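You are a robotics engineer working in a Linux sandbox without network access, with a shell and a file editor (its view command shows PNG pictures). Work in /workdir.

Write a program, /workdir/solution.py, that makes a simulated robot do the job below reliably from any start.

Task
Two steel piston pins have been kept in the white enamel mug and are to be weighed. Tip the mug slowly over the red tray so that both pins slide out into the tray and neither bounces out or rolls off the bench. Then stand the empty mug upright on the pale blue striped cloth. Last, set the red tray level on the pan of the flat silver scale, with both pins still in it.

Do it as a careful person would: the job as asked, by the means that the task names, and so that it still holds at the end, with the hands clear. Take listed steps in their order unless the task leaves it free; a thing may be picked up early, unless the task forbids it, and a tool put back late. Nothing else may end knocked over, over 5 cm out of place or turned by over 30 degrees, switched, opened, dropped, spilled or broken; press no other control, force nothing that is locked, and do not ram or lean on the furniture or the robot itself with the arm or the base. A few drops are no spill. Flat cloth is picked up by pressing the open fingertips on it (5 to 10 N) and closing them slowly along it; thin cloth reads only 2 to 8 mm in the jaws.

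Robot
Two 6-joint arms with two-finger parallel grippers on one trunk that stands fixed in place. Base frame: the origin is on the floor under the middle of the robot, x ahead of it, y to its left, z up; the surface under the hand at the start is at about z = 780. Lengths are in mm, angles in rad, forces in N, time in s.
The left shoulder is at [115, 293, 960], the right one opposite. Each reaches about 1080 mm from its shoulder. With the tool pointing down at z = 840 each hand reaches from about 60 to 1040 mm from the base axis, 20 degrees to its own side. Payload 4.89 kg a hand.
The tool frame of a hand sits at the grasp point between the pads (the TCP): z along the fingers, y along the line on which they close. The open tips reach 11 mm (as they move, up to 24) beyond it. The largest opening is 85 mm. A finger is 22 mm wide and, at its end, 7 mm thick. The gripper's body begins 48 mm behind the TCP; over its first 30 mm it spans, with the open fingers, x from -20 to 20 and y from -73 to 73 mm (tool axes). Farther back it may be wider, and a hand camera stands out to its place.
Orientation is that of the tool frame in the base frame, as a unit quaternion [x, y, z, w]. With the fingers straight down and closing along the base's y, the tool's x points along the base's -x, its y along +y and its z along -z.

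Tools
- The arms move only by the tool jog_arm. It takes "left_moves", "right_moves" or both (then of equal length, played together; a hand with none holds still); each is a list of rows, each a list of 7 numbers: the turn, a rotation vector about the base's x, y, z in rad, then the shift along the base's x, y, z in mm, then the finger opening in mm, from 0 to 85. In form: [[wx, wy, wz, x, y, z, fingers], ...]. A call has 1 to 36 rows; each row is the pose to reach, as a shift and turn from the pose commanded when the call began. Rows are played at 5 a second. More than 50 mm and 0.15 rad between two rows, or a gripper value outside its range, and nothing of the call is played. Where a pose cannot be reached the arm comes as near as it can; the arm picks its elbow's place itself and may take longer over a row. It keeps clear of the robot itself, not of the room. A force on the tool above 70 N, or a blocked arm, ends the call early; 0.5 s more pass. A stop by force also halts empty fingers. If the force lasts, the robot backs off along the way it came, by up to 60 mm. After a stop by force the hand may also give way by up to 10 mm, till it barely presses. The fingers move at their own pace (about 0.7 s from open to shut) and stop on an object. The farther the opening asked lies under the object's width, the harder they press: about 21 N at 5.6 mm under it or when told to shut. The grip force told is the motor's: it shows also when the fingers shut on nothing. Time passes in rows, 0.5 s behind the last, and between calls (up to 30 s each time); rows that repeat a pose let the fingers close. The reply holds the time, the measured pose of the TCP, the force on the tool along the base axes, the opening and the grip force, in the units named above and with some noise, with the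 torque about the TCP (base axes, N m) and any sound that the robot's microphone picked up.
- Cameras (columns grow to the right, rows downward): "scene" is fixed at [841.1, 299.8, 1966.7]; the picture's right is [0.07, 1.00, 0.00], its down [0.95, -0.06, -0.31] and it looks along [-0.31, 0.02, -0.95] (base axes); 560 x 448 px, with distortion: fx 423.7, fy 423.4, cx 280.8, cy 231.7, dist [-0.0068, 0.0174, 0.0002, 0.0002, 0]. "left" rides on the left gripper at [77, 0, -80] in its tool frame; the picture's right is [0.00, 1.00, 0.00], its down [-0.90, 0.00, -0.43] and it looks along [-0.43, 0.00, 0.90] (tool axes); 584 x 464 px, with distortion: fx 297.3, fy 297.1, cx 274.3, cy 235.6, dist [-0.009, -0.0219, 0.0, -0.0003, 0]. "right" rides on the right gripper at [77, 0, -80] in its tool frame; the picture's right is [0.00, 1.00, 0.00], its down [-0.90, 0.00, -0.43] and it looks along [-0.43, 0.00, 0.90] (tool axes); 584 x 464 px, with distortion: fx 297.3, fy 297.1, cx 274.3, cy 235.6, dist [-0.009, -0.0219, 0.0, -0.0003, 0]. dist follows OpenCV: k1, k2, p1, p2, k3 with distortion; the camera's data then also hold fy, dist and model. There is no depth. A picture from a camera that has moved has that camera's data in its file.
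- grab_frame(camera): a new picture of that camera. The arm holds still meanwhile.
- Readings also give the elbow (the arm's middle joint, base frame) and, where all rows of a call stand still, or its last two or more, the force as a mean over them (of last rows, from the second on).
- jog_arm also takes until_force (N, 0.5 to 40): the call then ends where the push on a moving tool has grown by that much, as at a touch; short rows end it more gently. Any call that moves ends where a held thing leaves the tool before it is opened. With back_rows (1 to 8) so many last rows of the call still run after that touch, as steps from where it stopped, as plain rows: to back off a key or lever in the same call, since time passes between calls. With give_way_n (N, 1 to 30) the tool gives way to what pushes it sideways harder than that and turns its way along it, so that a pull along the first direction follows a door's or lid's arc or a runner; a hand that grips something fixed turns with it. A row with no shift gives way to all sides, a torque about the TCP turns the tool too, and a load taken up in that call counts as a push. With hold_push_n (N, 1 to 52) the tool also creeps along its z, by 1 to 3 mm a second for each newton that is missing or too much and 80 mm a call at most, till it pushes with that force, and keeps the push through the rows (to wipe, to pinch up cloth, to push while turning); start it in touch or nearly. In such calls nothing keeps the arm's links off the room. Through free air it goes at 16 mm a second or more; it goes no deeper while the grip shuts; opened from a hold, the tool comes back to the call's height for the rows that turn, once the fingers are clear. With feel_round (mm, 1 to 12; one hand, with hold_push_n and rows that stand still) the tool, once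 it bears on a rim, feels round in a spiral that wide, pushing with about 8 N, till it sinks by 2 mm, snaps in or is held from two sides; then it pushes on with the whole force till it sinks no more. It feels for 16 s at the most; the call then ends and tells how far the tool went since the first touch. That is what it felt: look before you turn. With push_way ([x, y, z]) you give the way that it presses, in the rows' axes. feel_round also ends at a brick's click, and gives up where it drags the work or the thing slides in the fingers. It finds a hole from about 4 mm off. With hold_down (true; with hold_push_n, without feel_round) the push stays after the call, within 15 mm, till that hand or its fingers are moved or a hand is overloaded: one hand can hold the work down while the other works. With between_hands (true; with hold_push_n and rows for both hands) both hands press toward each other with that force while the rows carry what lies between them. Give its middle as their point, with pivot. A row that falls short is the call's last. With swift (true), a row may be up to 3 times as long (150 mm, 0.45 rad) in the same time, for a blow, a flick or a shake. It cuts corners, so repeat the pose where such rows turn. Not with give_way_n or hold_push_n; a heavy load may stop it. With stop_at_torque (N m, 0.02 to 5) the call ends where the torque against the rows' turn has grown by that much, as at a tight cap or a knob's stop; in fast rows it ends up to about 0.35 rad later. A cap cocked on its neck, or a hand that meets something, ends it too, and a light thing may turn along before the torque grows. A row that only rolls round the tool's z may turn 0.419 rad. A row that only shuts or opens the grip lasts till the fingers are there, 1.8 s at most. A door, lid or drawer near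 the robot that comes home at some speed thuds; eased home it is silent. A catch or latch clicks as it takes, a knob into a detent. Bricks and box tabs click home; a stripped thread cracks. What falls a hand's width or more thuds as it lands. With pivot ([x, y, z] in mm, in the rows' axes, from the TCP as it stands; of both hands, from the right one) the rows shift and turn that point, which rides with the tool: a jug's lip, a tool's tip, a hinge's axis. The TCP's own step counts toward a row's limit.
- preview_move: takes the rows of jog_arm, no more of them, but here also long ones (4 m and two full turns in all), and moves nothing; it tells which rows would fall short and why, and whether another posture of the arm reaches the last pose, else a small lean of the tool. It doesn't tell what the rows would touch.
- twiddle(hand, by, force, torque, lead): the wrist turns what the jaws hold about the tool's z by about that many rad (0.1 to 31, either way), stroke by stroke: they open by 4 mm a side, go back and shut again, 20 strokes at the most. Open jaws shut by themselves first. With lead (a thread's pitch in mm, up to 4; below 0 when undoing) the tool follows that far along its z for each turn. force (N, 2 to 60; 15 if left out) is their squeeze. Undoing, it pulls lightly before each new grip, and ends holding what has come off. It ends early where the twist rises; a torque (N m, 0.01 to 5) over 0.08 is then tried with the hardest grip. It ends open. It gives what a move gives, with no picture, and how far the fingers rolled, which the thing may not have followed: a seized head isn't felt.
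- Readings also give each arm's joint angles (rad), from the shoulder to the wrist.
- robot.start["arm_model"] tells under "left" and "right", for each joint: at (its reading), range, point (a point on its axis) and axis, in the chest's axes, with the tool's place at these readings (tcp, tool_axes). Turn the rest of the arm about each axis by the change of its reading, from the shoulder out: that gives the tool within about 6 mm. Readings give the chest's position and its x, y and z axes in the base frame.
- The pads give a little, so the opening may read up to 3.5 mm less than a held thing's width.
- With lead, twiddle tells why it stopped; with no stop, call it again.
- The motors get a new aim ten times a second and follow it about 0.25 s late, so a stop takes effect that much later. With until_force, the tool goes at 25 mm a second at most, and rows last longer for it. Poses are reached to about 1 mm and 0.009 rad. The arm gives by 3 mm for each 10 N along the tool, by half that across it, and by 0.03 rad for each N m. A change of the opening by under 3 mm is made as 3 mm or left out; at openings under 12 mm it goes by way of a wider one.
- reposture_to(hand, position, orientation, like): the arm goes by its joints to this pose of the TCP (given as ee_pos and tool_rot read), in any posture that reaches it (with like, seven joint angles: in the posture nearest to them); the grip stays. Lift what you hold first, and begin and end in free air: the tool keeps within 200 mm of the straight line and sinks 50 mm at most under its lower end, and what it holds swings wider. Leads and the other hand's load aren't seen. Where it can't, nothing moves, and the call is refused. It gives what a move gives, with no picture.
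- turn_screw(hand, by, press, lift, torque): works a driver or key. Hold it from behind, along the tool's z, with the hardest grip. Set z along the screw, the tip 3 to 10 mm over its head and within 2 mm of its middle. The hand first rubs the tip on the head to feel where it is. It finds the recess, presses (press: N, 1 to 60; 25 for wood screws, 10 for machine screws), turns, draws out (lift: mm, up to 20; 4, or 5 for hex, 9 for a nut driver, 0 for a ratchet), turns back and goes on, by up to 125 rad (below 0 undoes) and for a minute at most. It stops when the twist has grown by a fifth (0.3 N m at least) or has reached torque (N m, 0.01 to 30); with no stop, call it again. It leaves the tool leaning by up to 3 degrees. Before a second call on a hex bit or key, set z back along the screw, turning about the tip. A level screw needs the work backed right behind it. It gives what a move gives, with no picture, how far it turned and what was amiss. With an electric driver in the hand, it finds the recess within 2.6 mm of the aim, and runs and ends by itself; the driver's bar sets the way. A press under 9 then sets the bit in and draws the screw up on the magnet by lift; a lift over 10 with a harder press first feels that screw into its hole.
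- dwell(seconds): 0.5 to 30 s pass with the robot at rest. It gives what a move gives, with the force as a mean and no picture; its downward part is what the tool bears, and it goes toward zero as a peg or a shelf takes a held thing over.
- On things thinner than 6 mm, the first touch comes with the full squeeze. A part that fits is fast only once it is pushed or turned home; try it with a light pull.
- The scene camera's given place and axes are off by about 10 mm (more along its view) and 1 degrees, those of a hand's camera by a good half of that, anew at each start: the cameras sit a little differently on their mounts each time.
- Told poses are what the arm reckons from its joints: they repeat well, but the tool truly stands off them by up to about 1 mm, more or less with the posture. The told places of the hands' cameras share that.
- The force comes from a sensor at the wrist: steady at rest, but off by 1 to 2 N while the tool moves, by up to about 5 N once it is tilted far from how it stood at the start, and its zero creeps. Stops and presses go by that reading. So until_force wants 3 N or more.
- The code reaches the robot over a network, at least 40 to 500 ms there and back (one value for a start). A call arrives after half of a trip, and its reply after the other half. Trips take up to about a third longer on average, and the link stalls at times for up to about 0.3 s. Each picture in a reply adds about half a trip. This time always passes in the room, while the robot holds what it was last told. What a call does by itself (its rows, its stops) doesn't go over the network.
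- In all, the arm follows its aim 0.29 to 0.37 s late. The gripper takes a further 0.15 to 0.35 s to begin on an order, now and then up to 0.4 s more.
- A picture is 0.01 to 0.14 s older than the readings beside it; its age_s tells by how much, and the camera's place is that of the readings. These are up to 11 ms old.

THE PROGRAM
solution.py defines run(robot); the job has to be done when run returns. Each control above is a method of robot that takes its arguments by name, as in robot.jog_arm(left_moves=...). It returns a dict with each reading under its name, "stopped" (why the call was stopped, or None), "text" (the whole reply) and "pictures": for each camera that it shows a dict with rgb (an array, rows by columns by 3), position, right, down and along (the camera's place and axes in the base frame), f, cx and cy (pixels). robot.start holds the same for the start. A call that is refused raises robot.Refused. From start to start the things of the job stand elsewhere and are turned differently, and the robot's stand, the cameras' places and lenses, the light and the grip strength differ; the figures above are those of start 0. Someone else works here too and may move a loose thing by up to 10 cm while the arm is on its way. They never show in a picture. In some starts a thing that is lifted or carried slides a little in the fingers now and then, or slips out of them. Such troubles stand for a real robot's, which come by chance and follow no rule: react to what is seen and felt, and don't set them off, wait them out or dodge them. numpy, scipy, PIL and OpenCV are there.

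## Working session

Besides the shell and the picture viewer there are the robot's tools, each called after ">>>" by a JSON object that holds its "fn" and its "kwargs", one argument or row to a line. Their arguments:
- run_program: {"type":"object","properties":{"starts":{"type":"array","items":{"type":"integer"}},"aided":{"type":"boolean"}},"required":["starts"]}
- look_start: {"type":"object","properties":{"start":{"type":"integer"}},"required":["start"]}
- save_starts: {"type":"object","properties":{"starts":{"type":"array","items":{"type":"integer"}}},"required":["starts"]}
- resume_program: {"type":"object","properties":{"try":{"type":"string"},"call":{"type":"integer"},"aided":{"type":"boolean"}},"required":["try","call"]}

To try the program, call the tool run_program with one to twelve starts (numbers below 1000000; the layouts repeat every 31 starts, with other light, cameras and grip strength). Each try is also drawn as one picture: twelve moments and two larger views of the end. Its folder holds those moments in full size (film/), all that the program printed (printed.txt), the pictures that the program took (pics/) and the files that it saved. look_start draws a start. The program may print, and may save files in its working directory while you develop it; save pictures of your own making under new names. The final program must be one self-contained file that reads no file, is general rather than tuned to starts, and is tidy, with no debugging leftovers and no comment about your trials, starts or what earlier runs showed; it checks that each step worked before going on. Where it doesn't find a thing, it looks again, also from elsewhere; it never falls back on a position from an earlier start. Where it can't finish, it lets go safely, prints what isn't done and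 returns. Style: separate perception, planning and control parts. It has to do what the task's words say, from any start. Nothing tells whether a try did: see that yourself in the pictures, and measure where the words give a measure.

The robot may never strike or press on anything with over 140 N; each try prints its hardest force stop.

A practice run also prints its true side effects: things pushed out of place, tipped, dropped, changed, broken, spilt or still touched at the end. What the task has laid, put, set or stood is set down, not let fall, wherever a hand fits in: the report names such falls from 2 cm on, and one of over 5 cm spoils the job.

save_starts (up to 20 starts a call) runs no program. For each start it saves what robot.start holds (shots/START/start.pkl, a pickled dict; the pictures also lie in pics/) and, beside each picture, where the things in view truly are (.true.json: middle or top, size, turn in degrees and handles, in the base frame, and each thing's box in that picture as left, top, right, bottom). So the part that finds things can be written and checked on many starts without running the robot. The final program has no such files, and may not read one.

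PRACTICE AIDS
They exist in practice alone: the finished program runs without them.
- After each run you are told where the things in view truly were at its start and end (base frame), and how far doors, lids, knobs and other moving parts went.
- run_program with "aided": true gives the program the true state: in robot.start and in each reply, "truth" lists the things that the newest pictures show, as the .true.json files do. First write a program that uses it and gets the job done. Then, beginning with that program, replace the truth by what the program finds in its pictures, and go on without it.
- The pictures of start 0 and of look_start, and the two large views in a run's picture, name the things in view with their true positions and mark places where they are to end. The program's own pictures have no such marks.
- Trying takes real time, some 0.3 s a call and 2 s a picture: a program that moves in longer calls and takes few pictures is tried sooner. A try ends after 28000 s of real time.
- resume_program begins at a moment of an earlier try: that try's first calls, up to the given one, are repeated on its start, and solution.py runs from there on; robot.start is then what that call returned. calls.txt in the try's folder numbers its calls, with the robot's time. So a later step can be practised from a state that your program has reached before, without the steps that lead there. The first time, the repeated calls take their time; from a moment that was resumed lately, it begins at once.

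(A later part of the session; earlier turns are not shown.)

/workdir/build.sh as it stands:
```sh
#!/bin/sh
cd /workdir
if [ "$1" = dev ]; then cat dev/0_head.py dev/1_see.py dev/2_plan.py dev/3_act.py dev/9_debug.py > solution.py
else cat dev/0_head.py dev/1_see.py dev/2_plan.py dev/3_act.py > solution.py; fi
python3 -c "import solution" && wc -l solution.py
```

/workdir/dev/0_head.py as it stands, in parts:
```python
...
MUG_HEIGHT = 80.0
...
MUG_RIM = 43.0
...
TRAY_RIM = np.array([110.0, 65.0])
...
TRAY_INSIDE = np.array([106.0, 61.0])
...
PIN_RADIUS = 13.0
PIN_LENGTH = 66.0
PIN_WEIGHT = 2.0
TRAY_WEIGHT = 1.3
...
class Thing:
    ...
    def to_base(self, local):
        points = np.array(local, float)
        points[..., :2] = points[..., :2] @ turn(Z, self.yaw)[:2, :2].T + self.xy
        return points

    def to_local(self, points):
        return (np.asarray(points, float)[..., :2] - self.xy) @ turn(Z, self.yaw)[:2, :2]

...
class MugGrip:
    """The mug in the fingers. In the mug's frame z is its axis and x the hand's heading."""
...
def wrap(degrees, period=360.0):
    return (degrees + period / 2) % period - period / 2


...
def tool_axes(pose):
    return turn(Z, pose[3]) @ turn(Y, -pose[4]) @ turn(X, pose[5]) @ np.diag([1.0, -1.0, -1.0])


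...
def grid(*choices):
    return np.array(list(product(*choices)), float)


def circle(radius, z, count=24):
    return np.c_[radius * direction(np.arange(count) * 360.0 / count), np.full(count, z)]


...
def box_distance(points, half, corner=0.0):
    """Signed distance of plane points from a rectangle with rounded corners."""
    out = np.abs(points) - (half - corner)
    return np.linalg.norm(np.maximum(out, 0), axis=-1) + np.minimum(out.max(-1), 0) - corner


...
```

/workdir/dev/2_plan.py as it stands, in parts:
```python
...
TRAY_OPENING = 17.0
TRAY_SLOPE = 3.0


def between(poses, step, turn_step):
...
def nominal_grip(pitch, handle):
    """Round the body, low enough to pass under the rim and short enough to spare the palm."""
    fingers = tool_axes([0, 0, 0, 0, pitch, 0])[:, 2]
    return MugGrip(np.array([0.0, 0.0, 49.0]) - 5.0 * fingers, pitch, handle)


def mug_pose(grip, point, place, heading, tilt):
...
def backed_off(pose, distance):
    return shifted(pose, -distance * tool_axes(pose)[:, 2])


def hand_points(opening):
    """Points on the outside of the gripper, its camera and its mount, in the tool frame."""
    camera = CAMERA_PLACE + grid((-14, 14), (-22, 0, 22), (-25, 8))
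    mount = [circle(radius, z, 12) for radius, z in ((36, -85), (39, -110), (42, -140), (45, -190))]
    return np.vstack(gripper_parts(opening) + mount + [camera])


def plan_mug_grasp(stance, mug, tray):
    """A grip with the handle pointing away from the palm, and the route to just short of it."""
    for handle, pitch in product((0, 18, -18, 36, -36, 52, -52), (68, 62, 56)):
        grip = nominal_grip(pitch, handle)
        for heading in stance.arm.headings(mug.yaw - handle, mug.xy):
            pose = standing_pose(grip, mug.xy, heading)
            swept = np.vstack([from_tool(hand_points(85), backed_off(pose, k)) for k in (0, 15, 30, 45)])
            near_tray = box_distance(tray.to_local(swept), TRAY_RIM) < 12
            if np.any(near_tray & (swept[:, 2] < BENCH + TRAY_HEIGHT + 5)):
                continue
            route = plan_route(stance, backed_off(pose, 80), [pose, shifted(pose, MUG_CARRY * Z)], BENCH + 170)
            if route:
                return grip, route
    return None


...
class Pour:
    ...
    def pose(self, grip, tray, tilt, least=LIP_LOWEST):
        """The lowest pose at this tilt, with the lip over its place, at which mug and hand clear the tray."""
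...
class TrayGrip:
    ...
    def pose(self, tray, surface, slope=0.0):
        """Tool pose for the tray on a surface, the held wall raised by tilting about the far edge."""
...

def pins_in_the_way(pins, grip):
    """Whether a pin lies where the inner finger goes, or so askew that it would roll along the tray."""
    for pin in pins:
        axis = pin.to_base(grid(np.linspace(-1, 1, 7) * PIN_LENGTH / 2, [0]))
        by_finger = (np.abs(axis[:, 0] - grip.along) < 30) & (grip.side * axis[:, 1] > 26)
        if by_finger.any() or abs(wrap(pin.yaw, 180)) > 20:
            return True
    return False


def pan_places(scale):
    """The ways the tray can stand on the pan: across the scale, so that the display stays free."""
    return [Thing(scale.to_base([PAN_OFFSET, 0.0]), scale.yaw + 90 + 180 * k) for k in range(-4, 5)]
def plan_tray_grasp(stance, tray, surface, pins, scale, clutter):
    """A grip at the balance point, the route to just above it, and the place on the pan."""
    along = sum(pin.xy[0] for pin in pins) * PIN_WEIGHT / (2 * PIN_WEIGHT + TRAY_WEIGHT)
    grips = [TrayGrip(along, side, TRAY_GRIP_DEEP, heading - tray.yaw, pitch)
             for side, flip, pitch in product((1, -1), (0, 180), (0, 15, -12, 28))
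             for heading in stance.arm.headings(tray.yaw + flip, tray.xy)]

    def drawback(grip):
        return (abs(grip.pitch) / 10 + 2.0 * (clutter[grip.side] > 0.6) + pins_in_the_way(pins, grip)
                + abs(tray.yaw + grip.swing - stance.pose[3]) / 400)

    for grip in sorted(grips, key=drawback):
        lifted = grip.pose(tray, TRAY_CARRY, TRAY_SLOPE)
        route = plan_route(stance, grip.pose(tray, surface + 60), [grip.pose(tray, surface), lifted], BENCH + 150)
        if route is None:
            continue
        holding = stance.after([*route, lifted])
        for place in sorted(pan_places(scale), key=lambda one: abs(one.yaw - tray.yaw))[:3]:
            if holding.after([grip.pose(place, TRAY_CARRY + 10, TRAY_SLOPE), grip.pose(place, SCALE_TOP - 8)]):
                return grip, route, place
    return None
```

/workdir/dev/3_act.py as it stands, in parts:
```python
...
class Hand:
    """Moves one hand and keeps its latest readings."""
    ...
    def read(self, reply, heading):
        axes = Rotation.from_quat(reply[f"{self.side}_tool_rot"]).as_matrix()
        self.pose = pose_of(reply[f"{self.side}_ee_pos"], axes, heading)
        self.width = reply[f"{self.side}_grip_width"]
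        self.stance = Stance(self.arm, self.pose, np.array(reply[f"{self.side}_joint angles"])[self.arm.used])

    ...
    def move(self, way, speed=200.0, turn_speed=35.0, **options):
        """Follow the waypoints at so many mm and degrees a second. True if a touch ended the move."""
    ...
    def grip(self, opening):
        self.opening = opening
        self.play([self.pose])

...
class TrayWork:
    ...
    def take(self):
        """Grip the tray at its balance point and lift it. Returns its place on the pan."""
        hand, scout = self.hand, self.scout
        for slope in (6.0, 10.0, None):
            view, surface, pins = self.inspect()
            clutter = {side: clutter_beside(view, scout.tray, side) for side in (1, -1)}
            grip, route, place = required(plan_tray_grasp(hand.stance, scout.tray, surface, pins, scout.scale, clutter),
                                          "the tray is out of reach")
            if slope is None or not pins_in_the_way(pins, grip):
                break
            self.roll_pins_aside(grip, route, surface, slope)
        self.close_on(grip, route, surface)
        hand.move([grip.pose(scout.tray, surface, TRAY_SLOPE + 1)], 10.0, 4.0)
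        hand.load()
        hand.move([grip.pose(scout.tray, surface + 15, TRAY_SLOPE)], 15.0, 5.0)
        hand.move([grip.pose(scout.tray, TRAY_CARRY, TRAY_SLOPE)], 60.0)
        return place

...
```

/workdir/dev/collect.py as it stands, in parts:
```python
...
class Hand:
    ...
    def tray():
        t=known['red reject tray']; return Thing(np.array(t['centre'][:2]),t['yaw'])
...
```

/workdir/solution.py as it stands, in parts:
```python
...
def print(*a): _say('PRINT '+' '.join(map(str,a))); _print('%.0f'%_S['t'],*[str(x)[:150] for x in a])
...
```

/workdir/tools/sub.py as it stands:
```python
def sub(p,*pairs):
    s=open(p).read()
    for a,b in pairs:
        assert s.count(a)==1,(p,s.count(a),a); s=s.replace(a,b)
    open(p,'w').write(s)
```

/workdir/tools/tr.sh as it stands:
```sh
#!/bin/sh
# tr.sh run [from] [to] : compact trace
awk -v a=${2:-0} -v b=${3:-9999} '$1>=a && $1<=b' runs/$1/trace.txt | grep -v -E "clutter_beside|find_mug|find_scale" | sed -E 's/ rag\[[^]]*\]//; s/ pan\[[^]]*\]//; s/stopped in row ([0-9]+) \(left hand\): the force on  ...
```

```bash
cd /workdir && tools/tr.sh 011_start5 100 260 | sed -E 's/ mug\[[^]]*\]//' | cut -c1-330; ls runs/011_start15/film
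```

```text
 101.2 #46 pic16 set_down/watch [364,150,920,270,64,-1] w80.0 tray[374,653,802,37,0] pin[422,639,797,130,90] pin[384,656,797,160,90] | held=G(-7,57,p64,h0)
 103.0 #48 pic17 set_down/watch [363,152,863,269,65,1] w80.0 tray[374,653,802,37,0] pin[422,639,797,130,90] pin[384,656,797,160,90] | held=G(-7,58,p64,h0)
 104.6 #49 dwell lower_until_borne/load F[1.2,0.4,0.6] T[0.25,0.09,-0.03] w80.0
 107.5 #50 STOP lower_until_borne/feel_to TOUCH r12 w80.0 z839.0
 108.9 #51 dwell lower_until_borne/load F[1.7,0.2,2.9] T[0.19,0.15,-0.07] w80.0
 117.2 #56 pic18 stands_on_cloth/locate_mug [364,203,1097,270,12,0] w85.1 tray[374,653,802,37,0] pin[422,639,797,130,90] pin[384,656,797,160,90] | sight_mug=S(363.5,144.0,z780 m1.00) | find_cloth=(364,148,y0)
 122.4 #58 pic19 set_on_scale/locate_scale [790,433,1004,270,11,0] w85.1 tray[374,653,802,37,0] pin[422,639,797,130,90] pin[384,656,797,160,90] | sight_scale=(799,376,y-0)
 127.2 #60 pic20 locate_tray/inspect [421,690,997,217,12,0] w85.1 tray[374,653,802,37,0] pin[422,639,797,130,90] pin[384,656,797,160,90] | tray_guess=(373,654,y35) | sight_tray=(373,654,y37) | find_pins=[(10,-2,y30) (28,-37,y0)] | plan_tray_grasp=[TG(a14 s1 sw180 p0) R3[346,713,872,217,0,0] (817,376,y90)]
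 131.7 #63 pic21 roll_pins_aside/close_on [346,714,872,217,0,0] w17.2 tray[374,653,802,37,0] pin[422,639,797,130,90] pin[384,656,797,160,90] | sight_tray=None | tray_guess=(377,654,y35)
 139.6 #67 dwell roll_pins_aside/load F[0.4,0.5,-1.8] T[0.15,-0.41,0.04] w3.9
 146.7 #72 pic22 locate_tray/inspect [421,691,997,217,11,0] w16.8 tray[373,653,802,37,0] pin[424,636,797,129,90] pin[383,658,797,156,90] | tray_guess=(373,654,y35) | sight_tray=(372,655,y37) | find_pins=[(8,-2,y30) (28,-42,y0)] | plan_tray_grasp=[TG(a13 s1 sw180 p0) R3[346,713,872,217,0,0] (817,376,y90)]
 150.2 #75 pic23 roll_pins_aside/close_on [346,714,872,216,0,0] w16.8 tray[373,653,802,37,0] pin[424,636,797,129,90] pin[383,658,797,156,90] | sight_tray=None | tray_guess=(372,655,y35)
 159.1 #79 dwell roll_pins_aside/load F[-1.3,0.1,-1.8] T[0.06,-0.38,-0.11] w3.9
 167.5 #84 pic24 locate_tray/inspect [420,690,997,216,12,0] w16.8 tray[372,654,802,36,0] pin[416,644,797,128,90] pin[370,664,797,155,90] | tray_guess=(368,655,y35) | sight_tray=(371,656,y36) | find_pins=[(2,8,y24) (28,-32,y0)] | plan_tray_grasp=[TG(a11 s1 sw180 p0) R3[343,713,872,216,0,0] (817,376,y90)]
 171.0 #87 pic25 take/close_on [343,714,872,216,0,0] w16.8 tray[372,654,802,36,0] pin[416,644,797,128,90] pin[370,664,797,155,90] | sight_tray=None | tray_guess=(371,656,y35)
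 179.7 #91 dwell take/load F[0.9,-0.2,-1.4] T[-0.12,0.04,0.06] w3.9
 190.6 #95 pic26 set_on_scale/carry_to_pan [826,387,938,270,0,-3] w3.9 tray[888,374,924,90,4] pin[936,403,914,180,91] pin[902,389,917,-159,89] | sight_scale=(799,378,y-0)
 195.7 #98 dwell lower_until_borne/load F[-0.2,0.1,-4.6] T[0.0,0.4,0.0] w3.9
 200.1 #99 STOP lower_until_borne/feel_to TOUCH r19 w3.9 z833.9
 201.5 #100 dwell lower_until_borne/load F[-0.1,1.0,-2.3] T[0.07,0.15,0.05] w3.9
 208.2 #105 pic27 locate_tray/inspect [816,438,1014,270,12,0] w85.1 tray[817,376,820,90,0] pin[865,406,815,180,90] pin[831,392,815,-160,90] | tray_guess=(817,378,y90) | sight_tray=(817,378,y90) | find_pins=[(18,-13,y18) (29,-44,y174)] | sight_scale=(799,377,y-0)
 208.2 PRINT Done.
00_0s.png
01_22s.png
02_42s.png
03_59s.png
04_78s.png
05_99s.png
06_117s.png
07_142s.png
08_174s.png
09_207s.png
10_245s.png
11_279s.png
```

View /workdir/runs/011_start15/film.png

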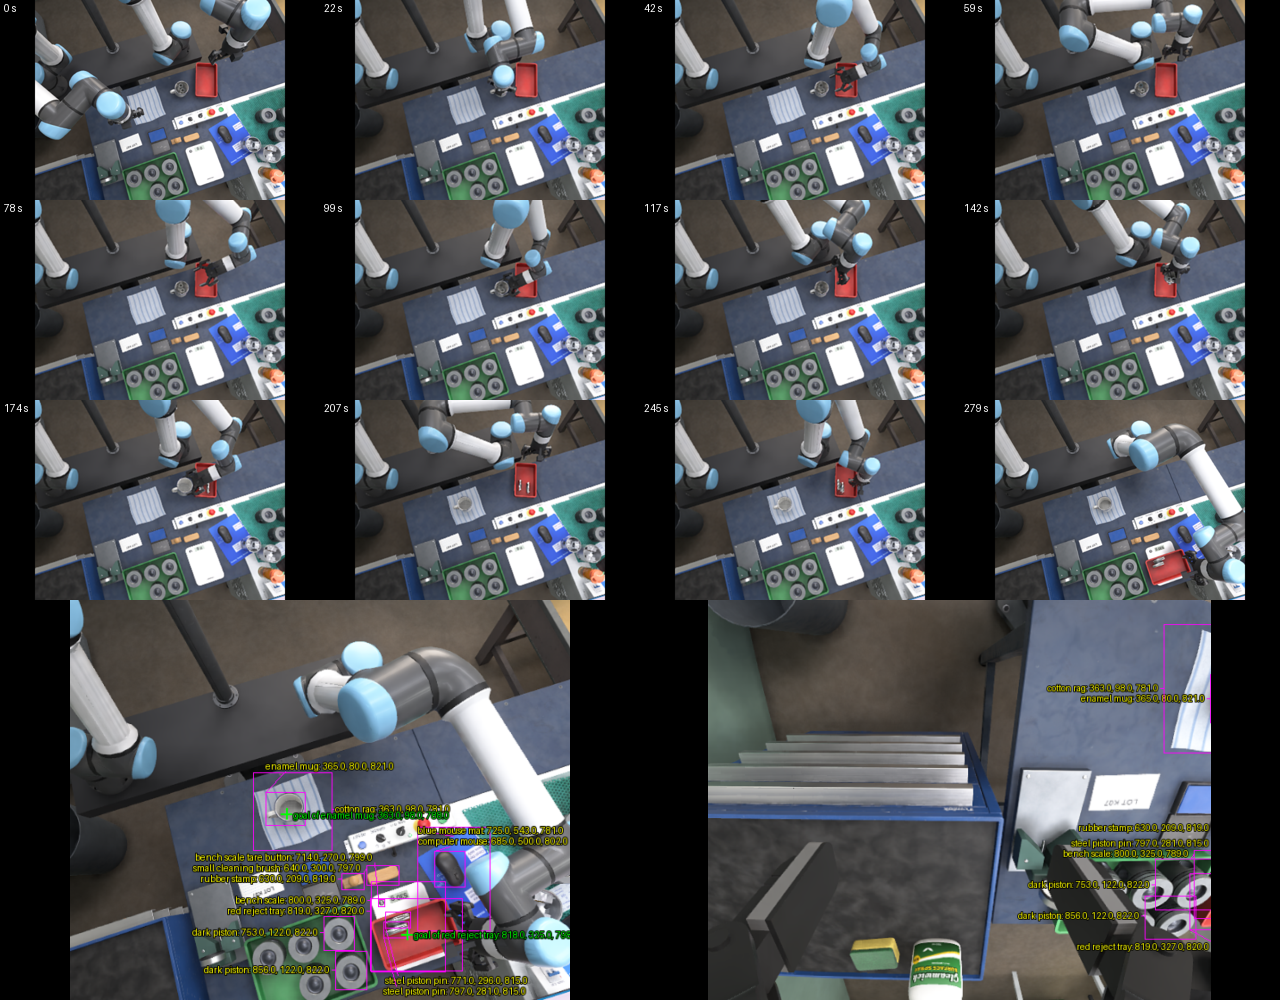

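```bash
cd /workdir && sed -n 15,21p runs/011_start15/calls.txt | cut -c1-200; cat dev/0_head.py dev/1_see.py dev/2_plan.py dev/3_act.py > solution.py; cat >> solution.py <<'EOF'
def run(robot):
    h=Hand(robot,'left'); h.read(robot.start,270)
    def rd():
        r=robot.dwell(seconds=0.6); h.read(r,270); return np.array(r['left_contact_force']),np.array(r['left_ft_torque'])
    F0,T0=rd(); p=h.pose.copy(); print(p.round(1))
    goal=np.array([341,345,831,270,62,0.])
    for k in (16,12,8,5,2,0,-2):
        h.move([backed_off(goal,k)],15); F,T=rd(); F=F-F0; T=T-T0
        print(k,h.pose.round(1),F.round(1),T.round(2),(np.cross(F,T)/max(F@F,1)*1000).round())
        if np.linalg.norm(F)>12: break
EOF
```

```text
15 41.9 s jog_arm
16 42.0 s grab_frame
17 43.5 s jog_arm
18 46.9 s jog_arm
19 47.8 s jog_arm
20 50.6 s jog_arm
21 52.4 s jog_arm
```

>>> {"fn": "resume_program", "kwargs": {
  "try": "011_start15",
  "call": 17,
  "aided": true
}}

```text
start 15: the program ran to its end; ended at 63 s after 15 calls; force stops 0; side effects: reject tray is still touched; mug is still touched; picture: runs/012_start15/film.png
truly, at the start (base frame, mm): enamel mug middle [340.0, 325.0, 820.0], turned -90.0 degrees; red reject tray middle [329.0, 513.0, 802.0], turned -22.0 degrees; steel piston pin middle [324.0, 340.0, 817.0], turned -90.0 degrees; steel piston pin middle [356.0, 340.0, 817.0], turned -90.0 degrees; cotton rag middle [363.0, 98.0, 781.0], its own corners [[256.0, 195.0, 781.0], [264.0, -3.0, 781.0], [463.0, 5.0, 781.0], [455.0, 202.0, 781.0]], 100% lying open; bench scale pan top [818.0, 325.0, 798.0], turned -90.0 degrees; white lot card middle [555.0, -60.0, 781.0], turned -87.0 degrees; ink pad middle [600.0, 110.0, 788.0], turned -90.0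 degrees; red stop knob middle [538.0, 459.0, 852.0], slid to 0.0 (shut 0.0, open 7.0); blue reset button middle [538.0, 269.0, 826.0], slid to -0.0 (shut 0.0, open 2.0); rubber stamp middle [630.0, 209.0, 819.0], turned -90.0 degrees; dark piston middle [753.0, 20.0, 822.0], turned -15.0 degrees; extractor switch middle [535.0, 392.0, 834.0], turned to 40.0 degrees (shut -40.0, open 40.0); green start button middle [538.0, 525.0, 826.0], slid to -0.0 (shut 0.0, open 2.0); dark piston middle [753.0, -82.0, 822.0], turned 60.0 degrees; dark piston middle [753.0, 122.0, 822.0], turned -90.0 degrees
truly, at the end (base frame, mm): enamel mug middle [340.0, 325.0, 820.0], turned -90.0 degrees; red reject tray middle [329.0, 510.0, 802.0], turned -21.0 degrees; steel piston pin middle [324.0, 340.0, 817.0], turned -90.0 degrees; steel piston pin middle [356.0, 340.0, 817.0], turned -90.0 degrees; cotton rag middle [363.0, 98.0, 781.0], its own corners [[256.0, 195.0, 781.0], [264.0, -3.0, 781.0], [463.0, 5.0, 781.0], [455.0, 202.0, 781.0]], 100% lying open; bench scale pan top [818.0, 325.0, 798.0], turned -90.0 degrees; grade dial middle [535.0, 328.0, 834.0], turned to -45.0 degrees (shut -45.0, open 45.0); extractor switch middle [535.0, 392.0, 834.0], turned to 40.0 degrees (shut -40.0, open 40.0); blue reset button middle [538.0, 269.0, 826.0], slid to -0.0 (shut 0.0, open 2.0); red stop knob middle [538.0, 459.0, 852.0], slid to 0.0 (shut 0.0, open 7.0); green start button middle [538.0, 525.0, 826.0], slid to -0.0 (shut 0.0, open 2.0); small cleaning brush middle [640.0, 300.0, 797.0], turned -90.0 degrees; rubber stamp middle [630.0, 209.0, 819.0], turned -90.0 degrees; ink pad middle [600.0, 110.0, 788.0], turned -90.0 degrees; computer mouse middle [685.0, 500.0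, 802.0], turned -78.0 degrees; bench scale tare button middle [714.0, 270.0, 799.0], slid to -0.0 (shut 0.0, open 2.0)
truly, parts that move: red stop knob slides from 0 (shut) to 7 (open) mm: 0 at the start, 0 to 0 on the way, 0 at the end; blue reset button slides from 0 (shut) to 2 (open) mm: -0 at the start, -0 to -0 on the way, -0 at the end; extractor switch turns from -40 (shut) to 40 (open) degrees: 40 at the start, 40 to 40 on the way, 40 at the end; green start button slides from 0 (shut) to 2 (open) mm: -0 at the start, -0 to -0 on the way, -0 at the end; grade dial turns from -45 (shut) to 45 (open) degrees: -45 at the start, -45 to -45 on the way, -45 at the end; bench scale tare button slides from 0 (shut) to 2 (open) mm: -0 at the start, -0 to -0 on the way, -0 at the end
[ 3.406e+02  3.845e+02  8.524e+02  2.702e+02  6.150e+01 -2.000e-01]
16 [ 3.407e+02  3.595e+02  8.388e+02  2.706e+02  6.210e+01 -6.000e-01] [-0.1  0.3  0.2] [ 0.01 -0.01 -0.01] [-1.  1. -2.]
12 [3.412e+02 3.551e+02 8.365e+02 2.697e+02 6.220e+01 4.000e-01] [-0.3  0.2  0.1] [ 0.01 -0.03  0.02] [7. 7. 7.]
8 [3.406e+02 3.522e+02 8.347e+02 2.697e+02 6.220e+01 4.000e-01] [0.  0.2 0. ] [ 0.    0.   -0.01] [-2.  0.  0.]
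5 [ 3.414e+02  3.500e+02  8.336e+02  2.702e+02  6.150e+01 -2.000e-01] [0.3 0.1 0.1] [ 0.01  0.02 -0.05] [-7. 16.  5.]
2 [3.411e+02 3.472e+02 8.322e+02 2.699e+02 6.180e+01 1.000e-01] [0.7 1.6 4.3] [ 0.44  0.04 -0.1 ] [-15.  91. -31.]
0 [ 3.412e+02  3.453e+02  8.319e+02  2.699e+02  6.160e+01 -1.000e-01] [1.  1.2 5.4] [ 0.51  0.06 -0.1 ] [-14.  90. -17.]
-2 [3.413e+02 3.444e+02 8.313e+02 2.700e+02 6.120e+01 2.000e-01] [ 0.5  4.4 13.7] [ 0.87  0.05 -0.15] [ -6.  58. -18.]
```

```bash
cd /workdir && python3 - <<'EOF'
exec(open('tools/sub.py').read())
sub('dev/2_plan.py',
("""    mount = [circle(radius, z, 12) for radius, z in ((36, -85), (39, -110), (42, -140), (45, -190))]
""","""    mount = [circle(55, z) for z in (-80, -88, -96, -104, -120, -150, -190)]
"""),
("""    fingers = tool_axes([0, 0, 0, 0, pitch, 0])[:, 2]
    return MugGrip(np.array([0.0, 0.0, 49.0]) - 5.0 * fingers, pitch, handle)
""","""    fingers = tool_axes([0, 0, 0, 0, pitch, 0])[:, 2]
    middle, near_rim = np.array([0.0, 0.0, 49.0]), np.array([-MUG_RIM, 0.0, MUG_HEIGHT])
    return MugGrip(middle - ((middle - near_rim) @ fingers - 46.5) * fingers, pitch, handle)
"""),
("product((0, 18, -18, 36, -36, 52, -52), (68, 62, 56))","product((0, 18, -18, 36, -36, 52, -52), (68, 62, 56))"+""),
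("near_tray = box_distance(tray.to_local(swept), TRAY_RIM) < 12","near_tray = box_distance(tray.to_local(swept), TRAY_RIM) < 10"),
('''def pins_in_the_way(pins, grip):
    """Whether a pin lies where the inner finger goes, or so askew that it would roll along the tray."""
    for pin in pins:
        axis = pin.to_base(grid(np.linspace(-1, 1, 7) * PIN_LENGTH / 2, [0]))
        by_finger = (np.abs(axis[:, 0] - grip.along) < 30) & (grip.side * axis[:, 1] > 26)
        if by_finger.any() or abs(wrap(pin.yaw, 180)) > 20:
            return True
    return False
''','''def pins_in_the_way(pins, grip):
    """Whether a pin lies where the inner finger goes."""
    axes = [pin.to_base(grid(np.linspace(-1, 1, 7) * PIN_LENGTH / 2, [0])) for pin in pins]
    return any(abs(x - grip.along) < 30 and grip.side * y > 26 for axis in axes for x, y in axis)


def balance_shift(pins, grip):
    """How far the balance point may move along the tray when askew pins roll to the far wall."""
    ways = [grip.side * pin.xy[1] + TRAY_INSIDE[1] - 2 * PIN_RADIUS for pin in pins]
    drifts = [np.clip(way * np.tan(np.radians(pin.yaw)), -70, 70) for pin, way in zip(pins, ways)]
    return abs(sum(drifts)) * PIN_SHARE
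'''),
("along = sum(pin.xy[0] for pin in pins) * PIN_WEIGHT / (2 * PIN_WEIGHT + TRAY_WEIGHT)","along = sum(pin.xy[0] for pin in pins) * PIN_SHARE"),
("TRAY_SLOPE = 3.0\n","TRAY_SLOPE = 3.0\nPIN_SHARE = PIN_WEIGHT / (2 * PIN_WEIGHT + TRAY_WEIGHT)\n"),
)
sub('dev/3_act.py',
("""            if slope is None or not pins_in_the_way(pins, grip):
                break
""","""            unsettled = slope == 6.0 and balance_shift(pins, grip) > 15
            if slope is None or not (unsettled or pins_in_the_way(pins, grip)):
                break
"""))
EOF
./build.sh dev
```

```text
1422 solution.py
```

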